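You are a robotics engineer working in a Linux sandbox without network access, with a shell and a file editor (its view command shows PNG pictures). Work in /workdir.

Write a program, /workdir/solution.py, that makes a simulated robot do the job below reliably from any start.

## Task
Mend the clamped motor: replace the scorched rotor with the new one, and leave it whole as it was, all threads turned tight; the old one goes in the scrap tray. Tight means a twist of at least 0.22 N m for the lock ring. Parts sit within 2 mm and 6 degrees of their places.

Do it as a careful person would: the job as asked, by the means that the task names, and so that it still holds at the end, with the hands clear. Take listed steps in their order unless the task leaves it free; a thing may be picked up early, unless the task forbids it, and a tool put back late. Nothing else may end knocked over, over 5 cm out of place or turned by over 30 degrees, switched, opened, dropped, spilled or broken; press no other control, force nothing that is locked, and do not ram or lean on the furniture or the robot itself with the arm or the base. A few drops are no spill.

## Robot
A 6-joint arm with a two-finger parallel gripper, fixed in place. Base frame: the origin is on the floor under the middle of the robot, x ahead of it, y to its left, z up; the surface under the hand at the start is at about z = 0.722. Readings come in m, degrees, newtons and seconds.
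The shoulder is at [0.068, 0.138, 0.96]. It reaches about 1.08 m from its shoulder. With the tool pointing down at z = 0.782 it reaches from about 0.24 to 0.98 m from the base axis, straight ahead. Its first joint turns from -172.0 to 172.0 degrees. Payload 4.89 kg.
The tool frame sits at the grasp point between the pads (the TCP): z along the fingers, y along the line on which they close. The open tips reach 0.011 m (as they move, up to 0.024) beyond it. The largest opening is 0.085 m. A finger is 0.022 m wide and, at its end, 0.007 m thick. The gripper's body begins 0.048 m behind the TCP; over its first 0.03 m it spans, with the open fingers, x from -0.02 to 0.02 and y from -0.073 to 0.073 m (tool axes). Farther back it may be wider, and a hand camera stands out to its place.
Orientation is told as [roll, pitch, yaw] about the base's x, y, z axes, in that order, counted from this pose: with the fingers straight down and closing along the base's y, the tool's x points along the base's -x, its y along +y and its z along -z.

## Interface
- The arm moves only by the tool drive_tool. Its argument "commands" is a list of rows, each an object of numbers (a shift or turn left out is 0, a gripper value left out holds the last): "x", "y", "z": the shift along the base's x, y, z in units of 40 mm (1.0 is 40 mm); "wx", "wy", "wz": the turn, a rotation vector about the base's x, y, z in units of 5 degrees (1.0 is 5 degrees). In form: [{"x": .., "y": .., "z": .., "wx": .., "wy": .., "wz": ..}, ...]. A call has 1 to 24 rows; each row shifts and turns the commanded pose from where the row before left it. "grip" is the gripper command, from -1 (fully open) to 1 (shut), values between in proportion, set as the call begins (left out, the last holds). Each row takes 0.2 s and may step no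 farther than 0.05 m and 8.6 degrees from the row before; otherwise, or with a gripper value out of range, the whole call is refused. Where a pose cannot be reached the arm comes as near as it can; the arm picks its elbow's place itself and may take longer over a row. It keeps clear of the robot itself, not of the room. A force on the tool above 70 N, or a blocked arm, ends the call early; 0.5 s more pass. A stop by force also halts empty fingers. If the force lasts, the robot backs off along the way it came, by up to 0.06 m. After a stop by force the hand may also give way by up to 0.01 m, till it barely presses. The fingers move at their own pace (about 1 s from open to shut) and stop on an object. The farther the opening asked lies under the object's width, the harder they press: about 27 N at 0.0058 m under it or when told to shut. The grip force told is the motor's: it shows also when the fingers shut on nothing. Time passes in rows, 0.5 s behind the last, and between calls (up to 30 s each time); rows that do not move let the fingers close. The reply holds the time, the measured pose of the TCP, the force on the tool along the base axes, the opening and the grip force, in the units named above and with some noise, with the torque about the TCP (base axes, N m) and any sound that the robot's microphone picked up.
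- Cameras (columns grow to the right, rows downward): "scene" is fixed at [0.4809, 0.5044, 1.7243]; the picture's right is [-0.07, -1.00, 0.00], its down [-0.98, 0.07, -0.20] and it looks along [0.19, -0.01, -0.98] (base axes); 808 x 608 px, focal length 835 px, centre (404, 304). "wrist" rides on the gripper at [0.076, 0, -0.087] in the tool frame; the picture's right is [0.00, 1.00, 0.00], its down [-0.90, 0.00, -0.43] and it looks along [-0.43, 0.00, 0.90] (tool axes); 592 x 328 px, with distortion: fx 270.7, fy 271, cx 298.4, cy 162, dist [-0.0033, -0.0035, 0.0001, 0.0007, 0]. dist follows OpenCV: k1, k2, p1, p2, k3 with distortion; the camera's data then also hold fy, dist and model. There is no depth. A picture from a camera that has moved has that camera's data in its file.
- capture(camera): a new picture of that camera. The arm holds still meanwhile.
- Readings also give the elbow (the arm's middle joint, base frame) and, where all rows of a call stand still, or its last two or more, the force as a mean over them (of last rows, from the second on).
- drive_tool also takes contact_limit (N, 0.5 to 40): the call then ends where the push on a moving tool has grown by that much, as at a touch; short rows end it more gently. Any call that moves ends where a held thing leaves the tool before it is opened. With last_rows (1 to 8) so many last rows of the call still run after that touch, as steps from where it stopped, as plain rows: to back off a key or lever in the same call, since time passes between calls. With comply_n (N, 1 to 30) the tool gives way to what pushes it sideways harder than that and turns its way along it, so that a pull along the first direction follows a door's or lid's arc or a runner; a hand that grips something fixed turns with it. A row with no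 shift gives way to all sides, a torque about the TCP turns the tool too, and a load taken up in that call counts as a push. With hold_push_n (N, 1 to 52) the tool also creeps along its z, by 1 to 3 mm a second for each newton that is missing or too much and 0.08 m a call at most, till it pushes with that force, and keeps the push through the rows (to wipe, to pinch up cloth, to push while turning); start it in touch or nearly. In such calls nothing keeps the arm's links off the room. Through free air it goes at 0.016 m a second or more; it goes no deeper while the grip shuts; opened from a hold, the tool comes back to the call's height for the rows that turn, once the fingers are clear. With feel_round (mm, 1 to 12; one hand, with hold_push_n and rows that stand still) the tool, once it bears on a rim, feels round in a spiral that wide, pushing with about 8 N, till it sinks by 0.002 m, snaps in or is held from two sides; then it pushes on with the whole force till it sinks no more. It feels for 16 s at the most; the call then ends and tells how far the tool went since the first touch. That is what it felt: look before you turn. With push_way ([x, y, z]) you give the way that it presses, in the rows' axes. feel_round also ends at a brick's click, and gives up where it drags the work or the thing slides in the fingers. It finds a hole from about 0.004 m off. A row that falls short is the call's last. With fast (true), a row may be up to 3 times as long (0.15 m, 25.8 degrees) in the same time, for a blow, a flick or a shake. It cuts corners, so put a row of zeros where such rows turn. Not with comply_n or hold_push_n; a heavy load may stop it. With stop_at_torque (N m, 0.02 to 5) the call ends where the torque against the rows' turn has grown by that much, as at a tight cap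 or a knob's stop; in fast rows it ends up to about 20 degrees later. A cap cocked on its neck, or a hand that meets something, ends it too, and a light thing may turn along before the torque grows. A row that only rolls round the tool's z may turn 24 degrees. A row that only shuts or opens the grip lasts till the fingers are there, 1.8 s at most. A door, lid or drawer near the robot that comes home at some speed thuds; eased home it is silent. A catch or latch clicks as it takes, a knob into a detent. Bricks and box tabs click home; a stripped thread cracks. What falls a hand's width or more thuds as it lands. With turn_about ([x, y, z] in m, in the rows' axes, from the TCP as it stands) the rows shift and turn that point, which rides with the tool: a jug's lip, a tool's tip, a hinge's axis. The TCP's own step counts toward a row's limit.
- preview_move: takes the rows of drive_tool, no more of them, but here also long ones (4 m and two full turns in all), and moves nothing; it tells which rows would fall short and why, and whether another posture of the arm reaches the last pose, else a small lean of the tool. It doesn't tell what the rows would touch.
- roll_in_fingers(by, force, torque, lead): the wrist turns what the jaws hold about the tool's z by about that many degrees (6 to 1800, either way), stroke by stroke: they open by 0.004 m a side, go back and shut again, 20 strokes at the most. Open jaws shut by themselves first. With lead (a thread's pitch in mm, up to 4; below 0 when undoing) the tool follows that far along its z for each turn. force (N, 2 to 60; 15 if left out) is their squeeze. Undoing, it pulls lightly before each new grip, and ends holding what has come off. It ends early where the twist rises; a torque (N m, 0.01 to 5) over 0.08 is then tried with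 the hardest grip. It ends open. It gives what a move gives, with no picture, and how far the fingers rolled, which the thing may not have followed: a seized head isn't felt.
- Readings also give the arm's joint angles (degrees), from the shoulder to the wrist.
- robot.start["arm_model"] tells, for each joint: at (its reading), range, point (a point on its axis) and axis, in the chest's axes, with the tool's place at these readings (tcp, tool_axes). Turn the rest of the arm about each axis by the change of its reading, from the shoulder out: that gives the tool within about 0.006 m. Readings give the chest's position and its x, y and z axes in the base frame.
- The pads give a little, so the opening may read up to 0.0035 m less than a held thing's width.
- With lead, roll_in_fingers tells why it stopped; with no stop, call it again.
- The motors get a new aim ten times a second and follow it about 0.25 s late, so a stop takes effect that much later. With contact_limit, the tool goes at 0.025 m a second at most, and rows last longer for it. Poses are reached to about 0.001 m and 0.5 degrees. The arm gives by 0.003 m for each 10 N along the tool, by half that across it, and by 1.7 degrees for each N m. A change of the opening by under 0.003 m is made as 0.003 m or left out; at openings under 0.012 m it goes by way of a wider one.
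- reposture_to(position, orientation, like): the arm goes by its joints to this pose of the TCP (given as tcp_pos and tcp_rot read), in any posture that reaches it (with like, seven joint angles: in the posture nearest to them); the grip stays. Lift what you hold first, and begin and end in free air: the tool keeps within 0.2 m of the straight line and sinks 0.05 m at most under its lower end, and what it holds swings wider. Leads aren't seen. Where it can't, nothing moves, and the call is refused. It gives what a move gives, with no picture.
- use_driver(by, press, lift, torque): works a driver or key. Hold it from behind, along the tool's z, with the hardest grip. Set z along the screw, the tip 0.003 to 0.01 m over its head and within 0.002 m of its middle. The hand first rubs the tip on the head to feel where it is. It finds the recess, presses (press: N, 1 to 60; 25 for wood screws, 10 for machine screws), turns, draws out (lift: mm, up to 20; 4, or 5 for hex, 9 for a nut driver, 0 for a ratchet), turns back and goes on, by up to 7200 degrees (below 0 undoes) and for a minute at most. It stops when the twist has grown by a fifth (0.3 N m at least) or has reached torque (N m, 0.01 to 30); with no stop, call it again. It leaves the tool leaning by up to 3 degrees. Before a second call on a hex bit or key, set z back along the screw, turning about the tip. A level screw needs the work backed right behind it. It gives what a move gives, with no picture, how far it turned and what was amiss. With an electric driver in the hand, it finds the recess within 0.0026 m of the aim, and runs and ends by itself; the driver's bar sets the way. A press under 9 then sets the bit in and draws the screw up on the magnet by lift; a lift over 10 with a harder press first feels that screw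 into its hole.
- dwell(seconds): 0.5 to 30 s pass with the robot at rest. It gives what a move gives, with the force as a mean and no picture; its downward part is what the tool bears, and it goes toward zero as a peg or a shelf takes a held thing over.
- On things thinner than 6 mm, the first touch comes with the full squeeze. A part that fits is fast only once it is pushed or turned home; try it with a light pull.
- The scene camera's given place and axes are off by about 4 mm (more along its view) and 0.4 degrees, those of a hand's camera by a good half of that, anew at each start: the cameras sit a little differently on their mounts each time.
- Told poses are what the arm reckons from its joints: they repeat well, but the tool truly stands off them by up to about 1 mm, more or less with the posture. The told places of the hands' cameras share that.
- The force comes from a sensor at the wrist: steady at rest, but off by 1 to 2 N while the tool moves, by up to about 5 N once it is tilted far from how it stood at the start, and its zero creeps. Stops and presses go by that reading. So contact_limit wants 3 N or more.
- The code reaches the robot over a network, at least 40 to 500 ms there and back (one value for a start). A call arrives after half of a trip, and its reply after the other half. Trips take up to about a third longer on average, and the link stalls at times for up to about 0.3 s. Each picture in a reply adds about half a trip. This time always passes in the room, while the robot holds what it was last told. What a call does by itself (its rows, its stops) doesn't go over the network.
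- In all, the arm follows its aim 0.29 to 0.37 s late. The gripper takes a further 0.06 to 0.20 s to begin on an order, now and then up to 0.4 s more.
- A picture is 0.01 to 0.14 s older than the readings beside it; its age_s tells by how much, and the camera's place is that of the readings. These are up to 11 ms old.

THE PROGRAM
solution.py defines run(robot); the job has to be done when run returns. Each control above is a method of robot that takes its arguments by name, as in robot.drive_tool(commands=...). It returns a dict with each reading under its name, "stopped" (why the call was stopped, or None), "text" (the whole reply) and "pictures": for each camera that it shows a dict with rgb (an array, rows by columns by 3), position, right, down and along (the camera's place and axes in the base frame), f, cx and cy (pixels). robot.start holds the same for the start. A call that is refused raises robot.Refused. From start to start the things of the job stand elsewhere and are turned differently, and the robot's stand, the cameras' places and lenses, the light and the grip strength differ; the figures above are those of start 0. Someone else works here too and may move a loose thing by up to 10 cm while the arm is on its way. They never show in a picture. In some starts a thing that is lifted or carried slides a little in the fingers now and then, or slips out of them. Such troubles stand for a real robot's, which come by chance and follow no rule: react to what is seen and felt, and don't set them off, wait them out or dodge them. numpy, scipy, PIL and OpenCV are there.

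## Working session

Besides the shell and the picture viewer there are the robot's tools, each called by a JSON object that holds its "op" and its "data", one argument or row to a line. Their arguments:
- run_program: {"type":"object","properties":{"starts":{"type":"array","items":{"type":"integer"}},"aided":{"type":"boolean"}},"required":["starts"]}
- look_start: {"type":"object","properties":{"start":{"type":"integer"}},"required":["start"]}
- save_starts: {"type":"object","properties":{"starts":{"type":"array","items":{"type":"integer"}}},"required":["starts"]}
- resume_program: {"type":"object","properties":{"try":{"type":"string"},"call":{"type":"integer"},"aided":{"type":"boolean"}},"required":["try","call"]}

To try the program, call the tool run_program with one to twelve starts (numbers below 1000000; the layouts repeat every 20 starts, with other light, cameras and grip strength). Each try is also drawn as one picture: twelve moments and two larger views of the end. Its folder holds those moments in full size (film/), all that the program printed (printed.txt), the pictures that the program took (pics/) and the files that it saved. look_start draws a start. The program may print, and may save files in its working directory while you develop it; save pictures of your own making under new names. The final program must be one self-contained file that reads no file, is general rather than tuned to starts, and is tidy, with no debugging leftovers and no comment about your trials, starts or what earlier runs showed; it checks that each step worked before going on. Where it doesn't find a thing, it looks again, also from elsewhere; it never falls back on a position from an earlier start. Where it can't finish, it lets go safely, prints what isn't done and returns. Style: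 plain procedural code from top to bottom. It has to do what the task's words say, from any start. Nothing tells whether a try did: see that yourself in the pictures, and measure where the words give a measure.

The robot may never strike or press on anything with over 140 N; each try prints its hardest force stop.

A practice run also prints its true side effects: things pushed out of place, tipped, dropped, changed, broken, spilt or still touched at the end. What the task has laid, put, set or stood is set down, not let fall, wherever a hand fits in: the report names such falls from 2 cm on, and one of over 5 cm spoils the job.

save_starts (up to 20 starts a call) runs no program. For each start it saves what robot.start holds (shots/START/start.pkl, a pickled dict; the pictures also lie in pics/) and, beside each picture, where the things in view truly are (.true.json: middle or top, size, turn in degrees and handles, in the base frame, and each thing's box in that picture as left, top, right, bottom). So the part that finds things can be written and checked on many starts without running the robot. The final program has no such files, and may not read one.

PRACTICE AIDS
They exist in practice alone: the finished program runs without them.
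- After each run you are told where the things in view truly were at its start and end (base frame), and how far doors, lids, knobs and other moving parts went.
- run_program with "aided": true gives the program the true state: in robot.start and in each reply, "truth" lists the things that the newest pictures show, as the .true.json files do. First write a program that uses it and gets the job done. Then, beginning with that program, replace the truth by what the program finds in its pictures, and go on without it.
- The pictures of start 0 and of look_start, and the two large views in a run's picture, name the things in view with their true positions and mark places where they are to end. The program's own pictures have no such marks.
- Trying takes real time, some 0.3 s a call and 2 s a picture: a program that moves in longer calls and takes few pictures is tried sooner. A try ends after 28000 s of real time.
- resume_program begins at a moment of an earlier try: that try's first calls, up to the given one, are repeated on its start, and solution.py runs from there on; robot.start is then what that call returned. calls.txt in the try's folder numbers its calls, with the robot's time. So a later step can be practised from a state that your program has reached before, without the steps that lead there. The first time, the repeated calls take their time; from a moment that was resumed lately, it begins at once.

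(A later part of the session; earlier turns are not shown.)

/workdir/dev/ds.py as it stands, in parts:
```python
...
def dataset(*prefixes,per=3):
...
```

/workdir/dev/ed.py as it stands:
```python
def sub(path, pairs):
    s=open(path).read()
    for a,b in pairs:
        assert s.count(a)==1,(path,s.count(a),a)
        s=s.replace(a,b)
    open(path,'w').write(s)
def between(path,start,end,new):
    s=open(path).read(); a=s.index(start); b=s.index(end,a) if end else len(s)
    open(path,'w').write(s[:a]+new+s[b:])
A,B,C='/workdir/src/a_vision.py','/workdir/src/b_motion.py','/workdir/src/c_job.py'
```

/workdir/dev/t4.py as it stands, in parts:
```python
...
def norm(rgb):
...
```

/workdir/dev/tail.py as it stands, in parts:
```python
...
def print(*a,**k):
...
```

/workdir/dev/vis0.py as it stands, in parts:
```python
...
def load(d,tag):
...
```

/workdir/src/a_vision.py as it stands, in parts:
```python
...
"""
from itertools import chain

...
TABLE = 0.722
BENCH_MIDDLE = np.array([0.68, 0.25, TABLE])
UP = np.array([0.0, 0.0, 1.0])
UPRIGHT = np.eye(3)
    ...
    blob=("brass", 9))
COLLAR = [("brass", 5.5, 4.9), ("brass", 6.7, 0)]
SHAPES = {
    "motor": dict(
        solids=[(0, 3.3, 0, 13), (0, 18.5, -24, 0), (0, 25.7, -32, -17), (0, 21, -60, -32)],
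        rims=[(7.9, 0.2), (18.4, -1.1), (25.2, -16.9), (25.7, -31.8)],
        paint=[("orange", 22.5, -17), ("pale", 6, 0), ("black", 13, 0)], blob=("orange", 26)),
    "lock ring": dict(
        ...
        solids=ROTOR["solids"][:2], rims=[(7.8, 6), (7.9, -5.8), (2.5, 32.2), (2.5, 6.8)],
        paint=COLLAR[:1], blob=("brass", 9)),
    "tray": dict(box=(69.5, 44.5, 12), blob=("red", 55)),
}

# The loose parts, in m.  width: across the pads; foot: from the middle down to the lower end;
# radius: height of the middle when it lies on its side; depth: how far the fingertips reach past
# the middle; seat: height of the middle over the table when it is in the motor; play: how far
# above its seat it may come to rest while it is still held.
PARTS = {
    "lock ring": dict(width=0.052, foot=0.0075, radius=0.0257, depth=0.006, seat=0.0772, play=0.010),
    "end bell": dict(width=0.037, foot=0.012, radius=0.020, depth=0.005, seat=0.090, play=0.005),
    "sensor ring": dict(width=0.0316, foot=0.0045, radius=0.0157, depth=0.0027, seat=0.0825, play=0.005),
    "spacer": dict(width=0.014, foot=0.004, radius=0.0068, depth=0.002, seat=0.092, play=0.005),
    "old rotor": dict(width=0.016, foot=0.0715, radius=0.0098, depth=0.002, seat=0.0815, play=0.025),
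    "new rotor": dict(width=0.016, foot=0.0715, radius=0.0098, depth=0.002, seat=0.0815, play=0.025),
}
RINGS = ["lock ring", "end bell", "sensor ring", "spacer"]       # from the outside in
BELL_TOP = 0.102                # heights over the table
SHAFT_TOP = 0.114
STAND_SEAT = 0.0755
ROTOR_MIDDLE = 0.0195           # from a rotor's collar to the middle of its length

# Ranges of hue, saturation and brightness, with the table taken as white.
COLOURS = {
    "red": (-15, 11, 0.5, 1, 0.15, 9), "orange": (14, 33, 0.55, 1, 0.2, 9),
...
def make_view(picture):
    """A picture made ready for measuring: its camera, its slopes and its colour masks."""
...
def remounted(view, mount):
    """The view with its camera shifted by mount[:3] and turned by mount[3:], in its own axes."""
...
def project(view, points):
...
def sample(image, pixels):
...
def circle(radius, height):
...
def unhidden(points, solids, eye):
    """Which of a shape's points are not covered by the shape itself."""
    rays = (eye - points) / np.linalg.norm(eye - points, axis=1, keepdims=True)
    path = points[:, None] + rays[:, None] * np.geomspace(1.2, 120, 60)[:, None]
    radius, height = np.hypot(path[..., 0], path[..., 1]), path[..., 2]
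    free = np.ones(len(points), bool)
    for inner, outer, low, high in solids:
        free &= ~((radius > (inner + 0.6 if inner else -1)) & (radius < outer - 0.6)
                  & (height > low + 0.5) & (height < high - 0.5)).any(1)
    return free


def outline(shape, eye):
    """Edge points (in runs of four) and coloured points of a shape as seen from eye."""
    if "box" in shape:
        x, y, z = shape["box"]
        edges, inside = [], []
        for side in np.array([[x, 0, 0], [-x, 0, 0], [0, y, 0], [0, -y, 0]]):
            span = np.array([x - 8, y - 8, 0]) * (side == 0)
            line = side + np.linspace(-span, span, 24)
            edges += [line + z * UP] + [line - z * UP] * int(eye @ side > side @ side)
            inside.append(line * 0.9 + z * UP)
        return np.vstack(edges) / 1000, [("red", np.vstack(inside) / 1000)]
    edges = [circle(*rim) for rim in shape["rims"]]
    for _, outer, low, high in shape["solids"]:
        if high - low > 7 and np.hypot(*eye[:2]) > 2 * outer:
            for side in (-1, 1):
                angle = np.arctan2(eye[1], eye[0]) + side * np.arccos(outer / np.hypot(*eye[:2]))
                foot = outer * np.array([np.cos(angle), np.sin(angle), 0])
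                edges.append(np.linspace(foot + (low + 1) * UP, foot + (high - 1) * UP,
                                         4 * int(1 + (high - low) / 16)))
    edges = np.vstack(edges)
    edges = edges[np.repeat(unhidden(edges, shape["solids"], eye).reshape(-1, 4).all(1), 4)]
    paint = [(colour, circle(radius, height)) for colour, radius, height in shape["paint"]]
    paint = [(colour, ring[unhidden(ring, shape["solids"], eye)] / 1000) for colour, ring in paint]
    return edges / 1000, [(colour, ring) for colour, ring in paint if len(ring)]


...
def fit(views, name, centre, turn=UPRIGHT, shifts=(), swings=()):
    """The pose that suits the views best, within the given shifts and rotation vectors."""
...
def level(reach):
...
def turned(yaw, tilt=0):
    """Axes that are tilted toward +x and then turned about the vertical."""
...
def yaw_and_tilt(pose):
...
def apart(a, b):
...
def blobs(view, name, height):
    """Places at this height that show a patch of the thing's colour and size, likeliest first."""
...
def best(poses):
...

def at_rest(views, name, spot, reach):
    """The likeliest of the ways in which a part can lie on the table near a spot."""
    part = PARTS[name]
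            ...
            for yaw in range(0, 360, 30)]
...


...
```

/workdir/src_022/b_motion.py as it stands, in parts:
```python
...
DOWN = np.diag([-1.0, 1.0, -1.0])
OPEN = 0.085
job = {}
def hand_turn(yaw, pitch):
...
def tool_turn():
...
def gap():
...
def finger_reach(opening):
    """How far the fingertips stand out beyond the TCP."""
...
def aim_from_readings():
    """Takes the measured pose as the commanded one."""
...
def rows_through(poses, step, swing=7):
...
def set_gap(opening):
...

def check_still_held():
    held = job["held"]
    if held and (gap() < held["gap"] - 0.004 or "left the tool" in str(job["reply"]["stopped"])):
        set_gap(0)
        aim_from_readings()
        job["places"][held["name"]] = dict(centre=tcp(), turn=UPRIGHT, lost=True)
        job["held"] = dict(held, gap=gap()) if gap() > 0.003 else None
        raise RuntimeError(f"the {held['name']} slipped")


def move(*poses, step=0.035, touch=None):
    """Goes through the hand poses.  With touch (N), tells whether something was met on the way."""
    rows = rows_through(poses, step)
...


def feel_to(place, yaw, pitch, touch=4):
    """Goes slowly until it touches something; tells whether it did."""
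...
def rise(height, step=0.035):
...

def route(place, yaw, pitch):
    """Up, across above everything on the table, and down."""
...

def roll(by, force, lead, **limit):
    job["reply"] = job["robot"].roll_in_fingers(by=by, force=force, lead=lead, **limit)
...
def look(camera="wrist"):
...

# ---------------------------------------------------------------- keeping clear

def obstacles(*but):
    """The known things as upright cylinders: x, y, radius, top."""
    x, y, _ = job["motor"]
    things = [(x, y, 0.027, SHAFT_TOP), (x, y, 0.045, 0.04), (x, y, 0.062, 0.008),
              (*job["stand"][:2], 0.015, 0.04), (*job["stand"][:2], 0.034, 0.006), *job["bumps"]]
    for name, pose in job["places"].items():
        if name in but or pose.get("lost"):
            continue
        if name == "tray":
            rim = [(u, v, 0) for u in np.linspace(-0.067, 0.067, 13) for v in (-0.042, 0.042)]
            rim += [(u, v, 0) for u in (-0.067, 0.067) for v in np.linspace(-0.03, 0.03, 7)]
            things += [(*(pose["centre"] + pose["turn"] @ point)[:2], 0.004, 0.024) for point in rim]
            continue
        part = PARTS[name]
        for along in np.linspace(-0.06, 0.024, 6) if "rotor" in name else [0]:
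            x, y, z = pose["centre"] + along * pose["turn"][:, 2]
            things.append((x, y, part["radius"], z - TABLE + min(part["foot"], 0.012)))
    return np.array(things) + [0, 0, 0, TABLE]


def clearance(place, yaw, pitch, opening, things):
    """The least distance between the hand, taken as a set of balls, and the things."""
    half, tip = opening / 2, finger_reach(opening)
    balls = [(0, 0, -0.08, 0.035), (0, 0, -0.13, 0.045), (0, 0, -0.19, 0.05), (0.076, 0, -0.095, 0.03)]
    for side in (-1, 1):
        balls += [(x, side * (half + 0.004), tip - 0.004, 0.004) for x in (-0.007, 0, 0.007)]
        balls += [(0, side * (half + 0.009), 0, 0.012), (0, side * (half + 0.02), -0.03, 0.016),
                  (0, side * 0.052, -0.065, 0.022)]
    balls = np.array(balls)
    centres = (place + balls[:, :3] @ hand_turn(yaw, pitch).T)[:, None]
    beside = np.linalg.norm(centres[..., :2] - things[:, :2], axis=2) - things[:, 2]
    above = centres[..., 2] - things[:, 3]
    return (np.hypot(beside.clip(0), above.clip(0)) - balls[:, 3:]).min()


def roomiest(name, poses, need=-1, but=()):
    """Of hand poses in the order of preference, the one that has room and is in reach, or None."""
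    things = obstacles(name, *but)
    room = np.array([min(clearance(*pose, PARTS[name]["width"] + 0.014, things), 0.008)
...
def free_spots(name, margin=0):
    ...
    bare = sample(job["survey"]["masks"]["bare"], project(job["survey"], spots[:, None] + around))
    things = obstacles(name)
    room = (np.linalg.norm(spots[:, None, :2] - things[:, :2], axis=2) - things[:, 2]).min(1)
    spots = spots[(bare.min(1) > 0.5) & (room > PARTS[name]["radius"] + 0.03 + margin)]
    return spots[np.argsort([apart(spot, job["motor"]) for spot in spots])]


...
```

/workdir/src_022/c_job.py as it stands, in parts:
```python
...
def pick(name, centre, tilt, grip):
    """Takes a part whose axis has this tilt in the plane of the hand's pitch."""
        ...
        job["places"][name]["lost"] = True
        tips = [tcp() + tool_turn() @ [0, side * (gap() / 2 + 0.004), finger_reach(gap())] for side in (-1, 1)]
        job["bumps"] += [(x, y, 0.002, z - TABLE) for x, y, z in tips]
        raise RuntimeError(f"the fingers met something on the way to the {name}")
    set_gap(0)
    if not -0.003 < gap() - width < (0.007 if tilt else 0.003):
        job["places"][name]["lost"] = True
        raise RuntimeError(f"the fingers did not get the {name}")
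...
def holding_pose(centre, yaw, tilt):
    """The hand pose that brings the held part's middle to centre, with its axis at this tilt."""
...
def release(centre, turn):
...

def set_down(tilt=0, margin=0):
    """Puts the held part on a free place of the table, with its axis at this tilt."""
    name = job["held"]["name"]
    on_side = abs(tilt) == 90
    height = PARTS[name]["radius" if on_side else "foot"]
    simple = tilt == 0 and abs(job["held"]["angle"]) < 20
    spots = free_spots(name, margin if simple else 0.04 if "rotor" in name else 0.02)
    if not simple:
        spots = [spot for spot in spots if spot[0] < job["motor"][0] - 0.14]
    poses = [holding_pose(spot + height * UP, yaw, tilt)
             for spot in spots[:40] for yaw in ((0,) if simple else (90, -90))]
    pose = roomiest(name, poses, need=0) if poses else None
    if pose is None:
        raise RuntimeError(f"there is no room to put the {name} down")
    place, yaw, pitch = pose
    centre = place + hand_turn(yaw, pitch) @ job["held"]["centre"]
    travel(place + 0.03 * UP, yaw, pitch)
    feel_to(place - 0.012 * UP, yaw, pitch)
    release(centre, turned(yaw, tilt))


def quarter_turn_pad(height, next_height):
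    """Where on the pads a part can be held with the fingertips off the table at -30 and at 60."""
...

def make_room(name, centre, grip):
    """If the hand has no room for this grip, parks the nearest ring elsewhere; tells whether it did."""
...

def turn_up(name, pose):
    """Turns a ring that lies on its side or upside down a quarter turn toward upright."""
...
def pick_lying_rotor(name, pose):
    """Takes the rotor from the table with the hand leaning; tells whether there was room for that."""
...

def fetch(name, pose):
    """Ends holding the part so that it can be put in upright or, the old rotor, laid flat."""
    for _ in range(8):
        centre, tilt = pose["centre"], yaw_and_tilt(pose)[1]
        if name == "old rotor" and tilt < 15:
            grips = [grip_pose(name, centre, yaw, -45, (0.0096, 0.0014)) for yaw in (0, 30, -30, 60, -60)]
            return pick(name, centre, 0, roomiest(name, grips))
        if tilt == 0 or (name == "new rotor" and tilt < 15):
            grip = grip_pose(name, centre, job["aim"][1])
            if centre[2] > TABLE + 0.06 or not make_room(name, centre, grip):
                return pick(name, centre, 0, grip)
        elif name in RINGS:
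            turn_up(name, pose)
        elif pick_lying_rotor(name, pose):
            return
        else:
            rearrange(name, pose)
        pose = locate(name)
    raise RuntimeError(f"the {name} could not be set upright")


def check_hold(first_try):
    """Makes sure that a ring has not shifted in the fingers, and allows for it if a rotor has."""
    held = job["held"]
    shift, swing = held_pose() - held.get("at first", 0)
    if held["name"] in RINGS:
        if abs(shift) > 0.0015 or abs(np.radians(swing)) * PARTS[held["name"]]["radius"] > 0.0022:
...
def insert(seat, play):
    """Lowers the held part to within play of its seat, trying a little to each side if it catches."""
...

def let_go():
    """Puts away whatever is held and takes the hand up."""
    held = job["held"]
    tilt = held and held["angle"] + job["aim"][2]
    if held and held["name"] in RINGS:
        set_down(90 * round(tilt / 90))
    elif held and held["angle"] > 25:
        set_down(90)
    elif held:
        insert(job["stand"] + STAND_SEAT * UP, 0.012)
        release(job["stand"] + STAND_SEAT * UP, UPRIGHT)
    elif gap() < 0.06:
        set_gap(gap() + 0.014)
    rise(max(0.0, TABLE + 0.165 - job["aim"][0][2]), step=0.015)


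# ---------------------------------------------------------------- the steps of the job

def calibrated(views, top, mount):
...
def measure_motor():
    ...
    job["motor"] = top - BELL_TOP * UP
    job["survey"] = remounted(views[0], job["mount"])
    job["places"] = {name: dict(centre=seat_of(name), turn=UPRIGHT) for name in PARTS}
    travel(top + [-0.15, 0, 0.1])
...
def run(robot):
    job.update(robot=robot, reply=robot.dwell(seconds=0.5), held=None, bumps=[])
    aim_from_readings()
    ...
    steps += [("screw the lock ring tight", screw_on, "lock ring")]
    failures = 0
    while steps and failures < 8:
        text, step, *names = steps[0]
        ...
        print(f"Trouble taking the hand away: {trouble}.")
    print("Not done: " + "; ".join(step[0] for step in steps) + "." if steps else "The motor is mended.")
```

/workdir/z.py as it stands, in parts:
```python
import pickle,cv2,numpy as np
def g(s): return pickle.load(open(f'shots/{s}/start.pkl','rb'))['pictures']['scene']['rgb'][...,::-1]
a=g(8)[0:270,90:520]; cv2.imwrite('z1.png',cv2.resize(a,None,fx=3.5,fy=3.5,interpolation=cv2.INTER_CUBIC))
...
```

View /tmp/s.png

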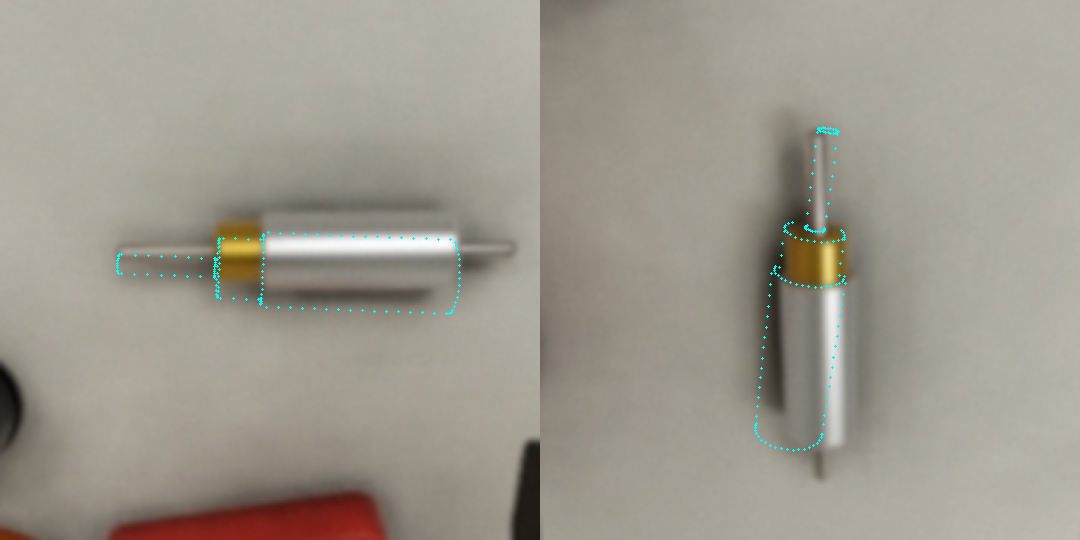

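```bash
cd /workdir; cat > dev/t10.py <<'E'
import sys; sys.path.insert(0,'dev')
from ds import *
import a_vision as V
from multiprocessing import Pool
def unhidden2(points, solids, eye):
    rays = (eye - points) / np.linalg.norm(eye - points, axis=1, keepdims=True)
    path = points[:, None] + rays[:, None] * np.array([0,*np.geomspace(1.2, 120, 60)])[:, None]
    radius, height = np.hypot(path[..., 0], path[..., 1]), path[..., 2]
    free = np.ones(len(points), bool)
    for inner, outer, low, high in solids:
        inside=((radius > (inner + 0.6 if inner else -1)) & (radius < outer - 0.6) & (height > low + 0.5) & (height < high - 0.5))
        free &= ~inside.any(1) | inside[:,0]
    return free
V.unhidden=unhidden2
COL=[("brass",7.2,h) for h in(-3,0,4)]
VAR={'a':COL+[("steel",8.6,h) for h in(-14,-32,-48)],'b':COL+[("pale",8.6,h) for h in(-14,-48)],'c':COL+[("pale",8.6,-32)],'d':COL+[("steel",8.6,-32)]}
def one(c):
    run,ns,name,t,tcp=c; out='%-8s %3d '%(run[:3]+'_'+run[9:],ns[0])
    views=[pic(run,n)['view'] for n in ns]
    for k,p in VAR.items():
        SHAPES['new rotor']['paint']=p
        r=at_rest(views,name,tcp,.025)
        e=1e3*(r['centre']-.0195*r['turn'][:,2]-t['centre'])
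        out+='| %s e%.2f c%.2f dyaw%5.1f err%4.1f '%(k,r['edge'],r['colour'],(yaw_and_tilt(r)[0]-t['yaw']-90+180)%360-180,np.linalg.norm(e))
    return out
if __name__=='__main__':
    cv2.setNumThreads(1)
    E=[c for c in dataset(*sys.argv[1:],per=4) if c[2]=='new rotor' and c[3]['tilt']==90]
    with Pool(2) as p:
        for l in p.imap(one,E): print(l)
E
time OMP_NUM_THREADS=1 python3 dev/t10.py 020 021 022
```

```text
020_5     49 | a e1.23 c0.82 dyaw  0.2 err 0.3 | b e1.23 c0.91 dyaw  0.3 err 0.3 | c e1.23 c0.88 dyaw  0.3 err 0.3 | d e1.23 c0.83 dyaw  0.3 err 0.3 
020_5     53 | a e1.12 c0.80 dyaw  0.2 err 0.8 | b e1.10 c0.95 dyaw -1.8 err 1.4 | c e1.11 c0.94 dyaw -1.7 err 1.4 | d e1.12 c0.85 dyaw  0.0 err 0.8 
022_11    42 | a e1.49 c0.70 dyaw  0.2 err 2.1 | b e1.49 c0.80 dyaw  0.1 err 2.1 | c e1.48 c0.79 dyaw -0.1 err 2.1 | d e1.49 c0.72 dyaw  0.3 err 2.1 
022_11    45 | a e1.40 c0.69 dyaw -0.2 err 1.8 | b e1.40 c0.79 dyaw -0.3 err 1.7 | c e1.40 c0.79 dyaw -0.4 err 1.8 | d e1.40 c0.73 dyaw -0.2 err 1.7 
022_11    48 | a e1.41 c0.70 dyaw -0.1 err 1.6 | b e1.41 c0.76 dyaw  0.1 err 1.5 | c e1.41 c0.76 dyaw  0.2 err 1.6 | d e1.41 c0.71 dyaw  0.0 err 1.6 
022_11    51 | a e1.46 c0.69 dyaw -0.1 err 1.8 | b e1.46 c0.76 dyaw -0.2 err 1.8 | c e1.46 c0.76 dyaw -0.1 err 1.9 | d e1.46 c0.70 dyaw -0.1 err 1.8 
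real	0m21.826s
user	0m41.514s
sys	0m1.220s
```

```bash
cd /workdir; python3 - <<'E'
import sys; sys.path.insert(0,'dev')
from ed import *
# ---------------- vision
sub(A,[
('COLLAR = [("brass", 5.5, 4.9), ("brass", 6.7, 0)]','COLLAR = [("brass", 7.2, height) for height in (-3, 0, 4)]'),
('paint=COLLAR[:1], blob=("brass", 9)),','paint=[("brass", 5.5, 4.9)], blob=("brass", 9)),'),
('    "tray": dict(box=(69.5, 44.5, 12), blob=("red", 55)),\n','    "tray": dict(box=(69.5, 44.5, 12), blob=("red", 55)),\n    "clamp": dict(box=(41, 55, 3), blob=("steel", 50)),\n'),
('[("red", np.vstack(inside) / 1000)]','[(shape["blob"][0], np.vstack(inside) / 1000)]'),
('''rays[:, None] * np.geomspace(1.2, 120, 60)[:, None]''','''rays[:, None] * np.array([0, *np.geomspace(1.2, 120, 60)])[:, None]'''),
('''        free &= ~((radius > (inner + 0.6 if inner else -1)) & (radius < outer - 0.6)
                  & (height > low + 0.5) & (height < high - 0.5)).any(1)
''','''        inside = ((radius > (inner + 0.6 if inner else -1)) & (radius < outer - 0.6)
                  & (height > low + 0.5) & (height < high - 0.5))
        free &= inside[:, 0] | ~inside.any(1)
'''),
('"""Which of a shape\'s points are not covered by the shape itself."""','"""Which of a shape\'s points are not covered by any of its solids but the one they lie in."""'),
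('from itertools import chain','from itertools import chain, islice'),
])
between(A,'# The loose parts, in m.','RINGS =','''# The loose parts, in m.  width: across the pads; foot: from the middle down to the lower end;
# radius: height of the middle when it lies on its side; depth: how far the fingertips reach past
# the middle; seat: height of the middle over the table when it is in the motor; play: how far
# above its seat it may come to rest while it is still held; sure: the strength of its edges and
# the share of its colours from which on it counts as seen.
ROTOR_PART = dict(width=0.016, foot=0.0715, radius=0.0098, depth=0.002, seat=0.0815, play=0.025,
                  sure=(0.95, 0.55))
PARTS = {
    "lock ring": dict(width=0.052, foot=0.0075, radius=0.0257, depth=0.006, seat=0.0772,
                      play=0.010, sure=(1.1, 0.5)),
    "end bell": dict(width=0.037, foot=0.012, radius=0.020, depth=0.005, seat=0.090,
                     play=0.005, sure=(1.3, 0.4)),
    "sensor ring": dict(width=0.0316, foot=0.0045, radius=0.0157, depth=0.0027, seat=0.0825,
                        play=0.005, sure=(1.1, 0.45)),
    "spacer": dict(width=0.014, foot=0.004, radius=0.0068, depth=0.002, seat=0.092,
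                   play=0.005, sure=(1.2, 0.6)),
    "old rotor": ROTOR_PART,
    "new rotor": ROTOR_PART,
}
''')
between(A,'def at_rest(',None,'''def at_rest(views, name, spot):
    """The likeliest of the ways in which a part can lie on a level floor near a spot of it."""
    part = PARTS[name]
    ways = [(turned(yaw, 97 if name == "end bell" else 90), part["radius"], [20 * UP])
            for yaw in range(0, 360, 30)]
    ways += [(turned(0, tilt), part["foot"], []) for tilt in (0, 180) if name in RINGS]
    return best(fit(views, name, spot + height * UP, turn, level(0.014), swings)
                for turn, height, swings in ways)


def on_axis(views, name, seat):
    """A part that stands upright on its seat, or a little above it."""
    half = PARTS[name]["play"] / 2
    pose = fit(views, "rotor top" if "rotor" in name else name, seat + half * UP,
               shifts=[*level(0.0015), half * UP])
    above = pose["centre"][2] - seat[2]
    return dict(pose, centre=seat + above * (above > 0.002) * UP)


def anyhow(views, name, centre):
    """The likeliest pose of a part in any attitude, with its middle near centre."""
    high = centre[2] > TABLE + 0.06
    if "rotor" in name:
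        name, tilts = ("rotor top", [0]) if high else (name, [90])
    else:
        tilts = [0, 40] if high and name != "spacer" else [0, 40, 90, 140, 180]
    turns = [turned(yaw, tilt) for tilt in tilts
             for yaw in range(0, 360, {0: 360, 90: 30, 180: 360}.get(tilt, 60))]
    poses = [fit(views, name, centre, turn, 0.007 * np.eye(3), 20 * turn.T[:2]) for turn in turns]
    poses = sorted(poses, key=lambda pose: -pose["score"])[:3]
    return best(fit(views, name, pose["centre"], pose["turn"], 0.003 * np.eye(3),
                    8 * pose["turn"].T[:2]) for pose in poses)


def crossing(views, spots):
    """Where the rays through one spot of each view come nearest to each other."""
    rays = [spot - view["eye"] for view, spot in zip(views, spots)]
    across = [np.eye(3) - np.outer(ray, ray) / (ray @ ray) for ray in rays]
    return np.linalg.solve(sum(across), sum(part @ spot for part, spot in zip(across, spots)))


def chips_on_top(views, pose):
    """Whether the sensor ring's six dark chips are on the face that this pose has for its top."""
    facing = [pose["turn"][:, 2] @ (view["eye"] - pose["centre"]) for view in views]
    view, side = views[np.argmax(np.abs(facing))], np.sign(max(facing, key=abs))
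    ring = pose["centre"] + circle(12.5, 4.5 * side) / 1000 @ pose["turn"].T
    waves = abs(np.fft.rfft(sample(view["brightness"], project(view, ring[None]))[0]))
    return (waves[6] / waves[0] > 0.3 * max(map(abs, facing))) == (side > 0)
''')
# ---------------- motion
between(B,'def check_still_held','def move(','''def check_still_held():
    held = job["held"]
    if held and (gap() < held["gap"] - 0.004 or "left the tool" in str(job["reply"]["stopped"])):
        set_gap(0)
        aim_from_readings()
        job["places"][held["name"]] = dict(centre=tcp(), turn=UPRIGHT, lost=True)
        if abs(gap() - held["gap"]) > 0.004:
            job["held"] = None
        raise RuntimeError(f"the {held['name']} slipped")


''')
between(B,'def route(','def roll(','''def route(place, yaw, pitch, inward=0):
    """Up, across above everything on the table, and down; far out, it can cut inward."""
    here, here_yaw, here_pitch = job["aim"]
    if apart(here, place) < 0.006 and abs(yaw - here_yaw) + abs(pitch - here_pitch) < 10:
        return [(place, yaw, pitch)]
    held = job["held"]
    hanging = held and "rotor" in held["name"] and abs(held["angle"] + min(here_pitch, pitch)) < 70
    cruise = TABLE + (0.215 if hanging else 0.165)
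    start, end = (np.array([*point[:2] * (1 - inward * (np.hypot(*point[:2]) > 0.9)), cruise])
                  for point in (here, place))
    poses = [(start, here_yaw, here_pitch)] * int(here[2] < cruise - 0.005)
    return poses + [(end, yaw, pitch)] * int(place[2] < cruise) + [(place, yaw, pitch)]


def reachable(place, yaw, pitch):
    """A route to this hand pose that the arm can follow, or None."""
    far = max(np.hypot(*place[:2]), np.hypot(*job["aim"][0][:2])) > 0.9
    for inward in (0, 0.08) if far else (0,):
        poses = route(place, yaw, pitch, inward)
        rows = rows_through(poses, step=0.15, swing=25)
        if "every row" in job["robot"].preview_move(commands=rows[:24])["text"]:
            return poses
    return None


def travel(place, yaw=0, pitch=0):
    move(*(reachable(place, yaw, pitch) or route(place, yaw, pitch)))


''')
between(B,'# ---------------------------------------------------------------- keeping clear',None,'''# ---------------------------------------------------------------- keeping clear

def block(centre, top, radius=0, half=(0, 0), turn=UPRIGHT):
    """An upright block with rounded corners that stands on the table."""
    return (*centre[:2], *turn[:2, 0], *half, radius, TABLE + top)


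def beside(points, blocks):
    """The level distance from each point to each block."""
    x, y, cos, sin, half_x, half_y, radius, _ = np.transpose(blocks)
    x, y = points[..., :1] - x, points[..., 1:2] - y
    along, across = abs(x * cos + y * sin) - half_x, abs(y * cos - x * sin) - half_y
    return np.hypot(along.clip(0), across.clip(0)) - radius


def floors():
    """The clamp's plate and body, the stand's plate and the tray's bottom."""
    turn, tray = job["clamp"], job["places"]["tray"]
    return [block(job["motor"], 0.006, 0, (0.041, 0.055), turn),
            block(job["motor"], 0.033, 0, (0.03, 0.033), turn),
            block(job["stand"], 0.004, 0, (0.03, 0.03), turn),
            block(tray["centre"], 0.004, 0, (0.0695, 0.0445), tray["turn"])]


def floor_under(point):
    tops = np.array(floors())[beside(point, floors()) <= 0, -1]
    return np.array([*point[:2], tops.max(initial=TABLE)])


def obstacles(*but):
    """The known things as blocks."""
    things = floors()[:3] + job["bumps"] + [
        block(job["motor"], 0.03, 0, (0.02, 0.042), job["clamp"]),
        block(job["motor"], 0.078, 0.022), block(job["stand"], 0.04, 0.015)]
    for name, pose in job["places"].items():
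        centre, turn = pose["centre"], pose["turn"]
        if name in but or pose.get("lost"):
            continue
        if name == "tray":
            walls = [(0.068, 0), (-0.068, 0), (0, 0.043), (0, -0.043)]
            things += floors()[3:] + [block(centre + turn @ [x, y, 0], 0.024, 0.002,
                                            (0.068 * (x == 0), 0.043 * (y == 0)), turn)
                                      for x, y in walls]
            continue
        part = PARTS[name]
        half_height = part["foot"] if name in RINGS and abs(turn[2, 2]) > 0.97 else part["radius"]
        for along in np.linspace(-0.062, 0.023, 7) if "rotor" in name else [0]:
            point = centre + along * turn[:, 2]
            things.append(block(point, point[2] - TABLE + half_height, part["radius"]))
    return np.array(things)


def hand_balls(place, turn, opening):
    """The hand as a set of balls, the fingers' first: their middles and their radii."""
    half, tip = opening / 2, finger_reach(opening)
    balls = []
    for side in (-1, 1):
        balls += [(x, side * (half + 0.004), tip - 0.004, 0.004) for x in (-0.007, 0, 0.007)]
        balls += [(x, side * (half + 0.007), tip - 0.016, 0.007) for x in (-0.004, 0.004)]
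        balls += [(0, side * (half + 0.011), tip - 0.032, 0.013),
                  (0, side * (half + 0.018), tip - 0.053, 0.017), (0, side * 0.052, -0.065, 0.022)]
    balls = np.array(balls + [(0, 0, -0.08, 0.035), (0, 0, -0.13, 0.045), (0, 0, -0.19, 0.05),
                              (0.076, 0, -0.095, 0.03)])
    return place + balls[:, :3] @ turn.T, balls[:, 3]


def clearance(place, yaw, pitch, opening, things):
    """The least distance between the hand and the things."""
    centres, radii = hand_balls(place, hand_turn(yaw, pitch), opening)
    above = centres[:, 2:] - things[:, -1]
    return (np.hypot(beside(centres, things).clip(0), above.clip(0)) - radii[:, None]).min()


def roomiest(name, poses, need=-1, but=()):
    """Of hand poses in the order of preference, the one that has room and is in reach, or None."""
    things = obstacles(name, *but)
    room = np.array([min(clearance(*pose, PARTS[name]["width"] + 0.014, things), 0.008)
                     for pose in poses])
    for i in np.argsort(-room, kind="stable")[:40]:
        if room[i] > need and reachable(*poses[i]):
            return poses[i]
    return None


def free_spots(name, margin=0):
    """Bare places on the table on the near side of the motor, the nearest first."""
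    x, y = np.meshgrid(np.arange(-0.3, -0.1, 0.0125), np.arange(-0.25, 0.251, 0.0125))
    spots = np.column_stack([x.ravel(), y.ravel(), 0 * x.ravel()]) + job["motor"]
    around = np.vstack([circle(radius, 0) for radius in (6, 20, 35, 50)]) / 1000
    bare = sample(job["survey"]["masks"]["bare"], project(job["survey"], spots[:, None] + around))
    room = beside(spots, obstacles(name)).min(1)
    spots = spots[(bare.min(1) > 0.5) & (room > PARTS[name]["radius"] + 0.03 + margin)]
    return spots[np.argsort([apart(spot, job["motor"]) for spot in spots])]


# ---------------------------------------------------------------- finding things

def outlooks(around, *cameras):
    """Views of the table with the hand at one place after another, the nearest to around first."""
    x, y, _ = job.get("motor", BENCH_MIDDLE)
    places = [np.array([ahead, min(y + aside, 0.6), TABLE + 0.26])
              for ahead in np.arange(x + 0.05, 0.42, -0.13) for aside in (0, 0.17, -0.17)]
    for place in sorted(places, key=lambda place: apart(place, around)):
        if reachable(place, 0, 0):
            travel(place)
            yield from map(look, cameras)


def on_the_bench(spot):
    """Whether a place is on the open table, short of the leaflet behind the motor."""
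    return 0.33 < spot[0] < job["motor"][0] + 0.15 and apart(spot, job["motor"]) < 0.5


def find(name, height, around, edge):
    """Finds something that stands level at a known height."""
    for view in chain([look("scene")], outlooks(around, "wrist", "scene")):
        poses = [fit([view], name, np.array([*spot[:2], height]), turned(yaw), level(0.02),
                     [25 * UP] * (name == "tray"))
                 for spot in blobs(view, name, height)[:6]
                 if name != "rotor top" or (on_the_bench(spot) and apart(spot, around) > 0.05)
                 for yaw in ((0, 45, 90, 135) if name == "tray" else (0,))]
        poses = [pose for pose in poses if pose["colour"] > 0.8 and pose["edge"] > edge]
        if poses:
            return best(poses)
    raise RuntimeError(f"the {name} was not found")


def seat_of(name):
    return job["motor"] + PARTS[name]["seat"] * UP


def seats_of(name):
    return [seat_of(name)] + [job["stand"] + STAND_SEAT * UP] * (name == "new rotor")


def seated(name, pose):
    return np.linalg.norm(pose["centre"] - seat_of(name)) < 0.0025


def measure(views, name, guess):
    """The pose of a part near guess, or None.  Poses of rest are preferred to odd ones."""
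    spots = [[spot for spot in blobs(view, name, guess[2])
              if apart(spot, guess) < PARTS[name]["radius"] + 0.025][:1] for view in views]
    centres = [guess] + [crossing(views, sum(spots, []))] if all(spots) else [guess]
    poses = [at_rest(views, name, floor_under(centre))
             for centre in centres if centre[2] < TABLE + 0.06]
    poses += [on_axis(views, name, seat) for seat in seats_of(name) if apart(seat, guess) < 0.03]
    if all(spots) and TABLE < centres[1][2] < TABLE + 0.13:
        odd = anyhow(views, name, centres[1])
        poses.append(dict(odd, score=odd["score"] - 0.2))
    edge, colour = PARTS[name]["sure"]
    poses = [pose for pose in poses if pose["edge"] > edge and pose["colour"] > colour]
    if not poses:
        return None
    pose = best(poses)
    if (name == "spacer" and pose["turn"][2, 2] < 0
            or name == "sensor ring" and not chips_on_top(views, pose)):
        pose["turn"] = pose["turn"] @ DOWN
    return pose


def neighbours(name, centre):
    """The rings that are parked near a place, the nearest first."""
    near = [(apart(pose["centre"], centre), other) for other, pose in job["places"].items()
            if other in RINGS and other != name and not pose.get("lost")
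            and apart(pose["centre"], job["motor"]) > 0.03]
    return [other for distance, other in sorted(near) if distance < 0.1]


def inspect(name, guess):
    """Measures a part, and the rings near it, from two sides; None if it is not there."""
    place, things = guess + 0.11 * UP, obstacles(name)
    if min(clearance(place, yaw, 0, OPEN, things) for yaw in range(-90, 91, 45)) < 0.015:
        place[2] = max(place[2], TABLE + 0.165)
    yaws = sorted((90, 0, -90), key=lambda yaw: apart(place - 0.076 * turned(yaw)[:, 0],
                                                      job["motor"]) < 0.07)
    views = []
    for yaw in islice((yaw for yaw in yaws if reachable(place, yaw, 0)), 2):
        travel(place, yaw)
        views.append(look())
    pose = measure(views, name, guess) if len(views) == 2 else None
    for other in neighbours(name, guess):
        known = job["places"][other]
        seen = fit(views, other, known["centre"], known["turn"], level(0.02)) if pose else None
        if seen and seen["edge"] > 1.0 and seen["colour"] > 0.5:
            known["centre"] = seen["centre"]
    return pose


def glimpses(view, name):
    """The places at which the hand's camera seems to show a part, the likeliest first."""
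    centres, radii = hand_balls(tcp(), tool_turn(), OPEN)
    twins = [pose["centre"] for other, pose in job["places"].items()
             if "rotor" in name and "rotor" in other and other != name]

    def hidden(spot, by, reach):
        ray = (spot - view["eye"]) / np.linalg.norm(spot - view["eye"])
        return (np.linalg.norm(np.cross(by - view["eye"], ray), axis=1) < reach).any()

    spots = [spot for spot in blobs(view, name, TABLE + 0.01)
             if on_the_bench(spot) and not hidden(spot, centres[:-1], radii[:-1] + 0.004)
             and not (twins and hidden(spot, np.array(twins), 0.012))]
    poses = [at_rest([view], name, floor_under(spot)) for spot in spots[:8]]
    edge, colour = PARTS[name]["sure"]
    return [pose["centre"] for pose in sorted(poses, key=lambda pose: -pose["score"])
            if pose["edge"] > 0.75 * edge and pose["colour"] > 0.75 * colour][:2]


def hints(name, last):
    """Places where a lost part may be, the likeliest first."""
    yield from (seat for seat in seats_of(name) if apart(seat, last) < 0.06)
    travel(np.array([min(last[0], job["motor"][0]), min(last[1], 0.6), TABLE + 0.22]))
    for view in chain([look()], outlooks(last, "wrist")):
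        yield from glimpses(view, name) + seats_of(name)


def search(name):
    """Looks for a part that is not where it was left."""
    job["places"][name]["lost"] = True
    set_gap(OPEN)
    tried = []
    for hint in hints(name, job["places"][name]["centre"]):
        if all(np.linalg.norm(hint - other) > 0.012 for other in tried):
            tried.append(hint)
            pose = inspect(name, hint)
            if pose:
                return pose
    raise RuntimeError(f"the {name} was not found")


def grip_pose(name, centre, yaw, pitch=0, pad=None):
    """The hand pose that has the point centre at pad: (across the pad, in from its tip)."""
    across, depth = pad or (0, PARTS[name]["depth"])
    inside = [across, 0, finger_reach(PARTS[name]["width"]) - depth]
    return centre - hand_turn(yaw, pitch) @ inside, yaw, pitch


def grip_from_above(name, centre):
    yaws = sorted(range(-120, 121, 15), key=abs)
    return roomiest(name, [grip_pose(name, centre, yaw) for yaw in yaws])


def confirm(name, pose):
    """Hovers over a part that should stand upright here and measures it; None if it is not there."""
    in_motor = apart(pose["centre"], job["motor"]) < 0.005
    grip = grip_pose(name, pose["centre"], 0) if in_motor else grip_from_above(name, pose["centre"])
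    opening = PARTS[name]["width"] + 0.014
    if not in_motor and (grip is None or clearance(*grip, opening, obstacles(name)) < 0.002):
        return None
    if abs(gap() - opening) > 0.003:
        set_gap(opening)
    travel(grip[0] + 0.035 * UP, grip[1])
    found = fit([look()], "rotor top" if "rotor" in name else name, pose["centre"],
                shifts=level(0.006 if in_motor else 0.012))
    edge, colour = (0.85, 0.7) if "rotor" in name else (1.0, 0.45) if in_motor else (1.2, 0.6)
    if found["edge"] < edge or found["colour"] < colour:
        return None
    if in_motor and apart(found["centre"], job["motor"]) > 0.0022:
        return None
    return dict(centre=(pose if in_motor else found)["centre"], turn=UPRIGHT, seen=found["centre"])


def locate(name):
    """The pose of a part, freshly seen."""
    pose = job["places"][name]
    found = not pose.get("lost") and yaw_and_tilt(pose)[1] < 1 and confirm(name, pose)
    if not found:
        found = search(name)
        if yaw_and_tilt(found)[1] < 1:
            found = confirm(name, found) or found
    job["places"][name] = found
    return found
''')
# ---------------- job
sub(C,[
('job["bumps"] += [(x, y, 0.002, z - TABLE) for x, y, z in tips]','job["bumps"] += [block(tip, tip[2] - TABLE, 0.002) for tip in tips]'),
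('''        tips = [tcp() + tool_turn() @ [0, side * (gap() / 2 + 0.004), finger_reach(gap())] for side in (-1, 1)]
''','''        tips = [tcp() + tool_turn() @ [0, side * (gap() / 2 + 0.004), finger_reach(gap())]
                for side in (-1, 1)]
'''),
('''    if not -0.003 < gap() - width < (0.007 if tilt else 0.003):
''','''    least = 0.003 if tilt and "rotor" in name else width - 0.003
    if not least < gap() < width + (0.007 if tilt else 0.003):
'''),
('''    job["survey"] = remounted(views[0], job["mount"])
''','''    views = [remounted(view, job["mount"]) for view in views[:2]]
    job["survey"] = views[0]
    job["clamp"] = fit(views, "clamp", job["motor"] + 0.003 * UP, swings=[90 * UP])["turn"]
'''),
('''    things = obstacles(name)
    room = (np.linalg.norm(things[:, :2] - pose["centre"][:2], axis=1) - things[:, 2]).min()
    return (yaw_and_tilt(pose)[1] == 0 and pose["centre"][2] < TABLE + PARTS[name]["foot"] + 0.001
            and room > PARTS[name]["radius"] + 0.02)
''','''    room = beside(pose["centre"], obstacles(name)).min()
    return "seen" in pose and room > PARTS[name]["radius"] + 0.02
'''),
('''    failures = 0
    while steps''','''    failures = 0
    while steps'''),
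('''                let_go()
            step(*names)''','''                let_go()
                for name in RINGS:
                    if name not in names and job["places"].get(name, {}).get("lost"):
                        locate(name)
            step(*names)'''),
('held=None, bumps=[])','held=None, bumps=[], places={})'),
])
between(C,'def set_down(','def quarter_turn_pad','''def set_down(tilt=0, margin=0):
    """Puts the held part on a free place of the table, with its axis at this tilt."""
    name = job["held"]["name"]
    height = PARTS[name]["radius" if abs(tilt) == 90 else "foot"]
    simple = tilt == 0 and abs(job["held"]["angle"]) < 5
    for tries_left in (2, 1, 0):
        spots = free_spots(name, margin if simple else 0.04 if "rotor" in name else 0.02)
        spots = [spot for spot in spots if simple or spot[0] < job["motor"][0] - 0.14]
        pose = roomiest(name, [holding_pose(spot + height * UP, yaw, tilt) for spot in spots[:40]
                               for yaw in ((0,) if simple else (90, -90))], need=0)
        if pose is None:
            raise RuntimeError(f"there is no room to put the {name} down")
        place, yaw, pitch = pose
        centre = place + hand_turn(yaw, pitch) @ job["held"]["centre"]
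        travel(place + 0.04 * UP, yaw, pitch)
        feel_to(place - 0.012 * UP, yaw, pitch)
        if tcp()[2] < place[2] + 0.0075 or not tries_left:
            return release(centre, turned(yaw, tilt))
        job["bumps"].append(block(centre, 0.024, 0.03))


''')
between(C,'def make_room(','def turn_up(','''def make_room(name, centre):
    """Parks the ring that is nearest to a part elsewhere; tells whether it did."""
    for other in neighbours(name, centre)[:1]:
        pose = locate(other)
        if "seen" in pose and apart(pose["centre"], centre) < 0.07:
            pick(other, pose["centre"], 0, grip_pose(other, pose["centre"], job["aim"][1]))
            set_down(margin=0.02)
            return True
    return False


def tilt_toward(pose, yaw):
    """How far a part's axis leans along this direction."""
    x, _, z = turned(yaw).T @ pose["turn"][:, 2]
    return np.degrees(np.arctan2(x, z))


def square_to(name, tilt):
    """The nearest tilt at which a part can lie on the table."""
    return np.copysign(90, tilt) if "rotor" in name else 90 * round(tilt / 90)


def awkward_grips(name, pose, lowest, pitch):
    """Hand poses round a part in any attitude that keep the fingertips above a height."""
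    yaw, tilt = yaw_and_tilt(pose)
    flat = name in RINGS and abs(tilt - 90) > 80
    yaws = range(-120, 121, 15) if flat else [yaw + half for half in (0, -180, 180, -360)]
    yaws = [yaw for yaw in sorted(yaws, key=abs)
            if -30 <= pitch + square_to(name, tilt_toward(pose, yaw)) - tilt_toward(pose, yaw) <= 60]
    grips = []
    for along in (0.03, 0.02, 0.04, 0.05, -0.004, -0.022, 0.069) if "rotor" in name else [0]:
        point = pose["centre"] - along * pose["turn"][:, 2]
        below = point[2] - max(lowest, floor_under(point)[2] + 0.0015)
        depth = (below - 0.007 * abs(np.sin(np.radians(pitch)))) / np.cos(np.radians(pitch))
        pad = (-0.004 * np.sign(pitch), min(depth, 0.005))
        if below > (0.002 - PARTS[name]["foot"] if flat else 0.002):
            grips += [grip_pose(name, point, yaw, pitch, pad) for yaw in yaws]
    return grips


def rearrange(name, pose):
    """Takes a part that lies awkwardly and puts it down squarely where the hand has room."""
    choices = [awkward_grips(name, pose, TABLE + lowest, pitch)
               for lowest in (0, 0.0075) for pitch in (0, 20, -20, 40)]
    middle = pose["centre"] - ROTOR_MIDDLE * ("rotor" in name) * pose["turn"][:, 2]
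    for need in (0.004, 0.001, -0.002, -0.005):
        grip = next(filter(None, (roomiest(name, grips, need) for grips in choices)), None)
        if grip:
            tilt = tilt_toward(pose, grip[1])
            pick(name, pose["centre"], tilt, grip)
            return set_down(square_to(name, tilt))
        if need == 0.001 and make_room(name, middle):
            return None
    raise RuntimeError(f"the {name} is out of reach")


''')
between(C,'def fetch(','def check_hold(','''def fetch(name, pose):
    """Ends holding the part so that it can be put in upright or, the old rotor, laid flat."""
    for _ in range(8):
        centre, tilt = pose["centre"], yaw_and_tilt(pose)[1]
        if name == "old rotor" and tilt < 15:
            grips = [grip_pose(name, centre, yaw, -45, (0.0096, 0.0014))
                     for yaw in (0, 30, -30, 60, -60)]
            return pick(name, centre, 0, roomiest(name, grips))
        in_place = min(apart(centre, seat) for seat in seats_of(name)) < 0.005
        lies_free = beside(centre, obstacles(name)).min() > PARTS[name]["radius"] + 0.002
        if "seen" in pose and (in_place or lies_free):
            return pick(name, centre, 0, grip_pose(name, centre, job["aim"][1]))
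        if name == "new rotor" and tilt < 15:
            return pick(name, centre, 0, grip_from_above(name, centre))
        if name in RINGS and tilt > 75:
            turn_up(name, pose)
        elif "rotor" in name and pick_lying_rotor(name, pose):
            return None
        else:
            rearrange(name, pose)
        job["places"][name]["lost"] = True
        pose = locate(name)
    raise RuntimeError(f"the {name} could not be set upright")


''')
between(C,'def let_go(','# ---------------------------------------------------------------- the steps','''def let_go():
    """Puts away whatever is held and takes the hand up."""
    held = job["held"]
    if held and "rotor" in held["name"] and abs(held["angle"]) < 20:
        insert(job["stand"] + STAND_SEAT * UP, 0.012)
        release(job["stand"] + STAND_SEAT * UP, UPRIGHT)
    elif held:
        set_down(square_to(held["name"], held["angle"] + job["aim"][2]))
        job["places"][held["name"]]["lost"] = True
    elif gap() < 0.06:
        set_gap(gap() + 0.014)
    rise(max(0.0, TABLE + 0.165 - job["aim"][0][2]), step=0.015)


''')
E
cat > dev/t11.py <<'E'
# clamp yaw + held_pose regression
import sys; sys.path.insert(0,'dev')
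from lg import *
for run in sorted(glob.glob('runs/02[012]_start*'))[::2]:
    run=run[5:]; last=pickle.load(open(sorted(glob.glob('runs/%s/0*.pkl'%run))[12],'rb'))
    ds=[pickle.load(open('runs/%s/%03d.pkl'%(run,n),'rb')) for n in range(1,8)]
    ds=[d for d in ds if 'wrist' in d['pictures'] and 'measure_motor' in d['stack'] and 'find' not in d['stack']][:2]
    vs=[remounted(make_view(d['pictures']['wrist']),last['mount']) for d in ds]
    p=fit(vs,'clamp',last['motor']+.003*UP,swings=[90*UP]); print(run,'%.1f %.2f %.2f'%(np.degrees(np.arctan2(p['turn'][1,0],p['turn'][0,0])),p['edge'],p['colour']),end=' | ')
E
python3 dev/t11.py
```

```text
020_start0 -0.4 1.36 0.84 | 020_start22 0.5 1.27 0.86 | 020_start3 -0.2 1.25 0.84 | 020_start4 -0.0 1.40 0.86 | 020_start6 -0.5 1.31 0.85 | 020_start8 0.6 1.23 0.83 | 021_start0 -0.1 1.36 0.84 | 021_start5 0.4 1.13 0.84 | 022_start10 -0.2 1.35 0.86 | 022_start12 -0.2 1.24 0.82 | 022_start14 0.0 1.26 0.85 | 022_start16 0.1 1.36 0.85 | 
```

```bash
cd /workdir; python3 - <<'E'
import sys; sys.path.insert(0,'dev')
from ed import *
sub(C,[
('''        depth = (below - 0.007 * abs(np.sin(np.radians(pitch)))) / np.cos(np.radians(pitch))
        pad = (-0.004 * np.sign(pitch), min(depth, 0.005))
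        if below > (0.002 - PARTS[name]["foot"] if flat else 0.002):
''','''        depth = (below - 0.004 * abs(np.sin(np.radians(pitch)))) / np.cos(np.radians(pitch))
        pad = (-0.007 * np.sign(pitch), min(depth, 0.005))
        if below > (-0.001 if flat else 0.002):
'''),
('set_down(square_to(held["name"], held["angle"] + job["aim"][2]))','set_down(square_to(held["name"], held["angle"] + job["aim"][2] * (held["name"] in RINGS)))'),
])
between(C,'''    try:
        let_go()
        rise(0.08)''','''    print("Not done''','''    for last_step in (let_go, lower_and_open, lambda: rise(0.08)):
        try:
            last_step()
        except (RuntimeError, robot.Refused) as trouble:
            print(f"Trouble taking the hand away: {trouble}.")
''')
sub(C,[('''# ---------------------------------------------------------------- the steps of the job
''','''def lower_and_open():
    """Lowers whatever could not be put away until it touches, and lets go of it there."""
    place, yaw, pitch = job["aim"]
    if job["held"]:
        feel_to(np.array([*place[:2], TABLE + 0.01]), yaw, pitch)
        release(tcp(), UPRIGHT)


# ---------------------------------------------------------------- the steps of the job
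''')])
sub(B,[('''    spots = [spot for spot in blobs(view, name, TABLE + 0.01)
             if on_the_bench(spot) and not hidden(spot, centres[:-1], radii[:-1] + 0.004)
''','''    def amid_table(spot):
        bare = sample(view["masks"]["bare"], project(view, spot + circle(45, 0)[None] / 1000))
        return bare.mean() > 0.25 or apart(spot, job["motor"]) < 0.07

    spots = [spot for spot in blobs(view, name, TABLE + 0.01)
             if on_the_bench(spot) and amid_table(spot)
             and not hidden(spot, centres[:-1], radii[:-1] + 0.004)
''')])
from lg import *
ims=[]
for s in (10,14,17,13):
    d=pickle.load(open(f'shots/{s}/start.pkl','rb')); p=d['pictures']['scene']; v=make_view(p)
    x,y=np.meshgrid(np.arange(1.1,0,-.004),np.arange(.9,-.3,-.004),indexing='ij')
    im=cv2.remap(np.ascontiguousarray(p['rgb'][...,::-1]),project(v,np.dstack([x,y,0*x+TABLE])).astype(np.float32),None,cv2.INTER_LINEAR)
    for xx in(.3,.4): cv2.line(im,(0,int((1.1-xx)/.004)),(300,int((1.1-xx)/.004)),(0,255,0),1)
    cv2.circle(im,(int((.9-.43)/.004),int((1.1-.27)/.004)),4,(0,0,255),1); ims.append(im)
cv2.imwrite('/tmp/s.png',np.hstack(ims))
E
ls runs/022_start10 | grep -v pkl; ls runs/022_start10/film
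```

```text
calls.txt
film
film.png
log.txt
pics
printed.txt
solution.py
00_0s.png
01_34s.png
02_51s.png
03_192s.png
04_250s.png
05_293s.png
06_362s.png
07_435s.png
08_530s.png
09_663s.png
10_710s.png
11_789s.png
```

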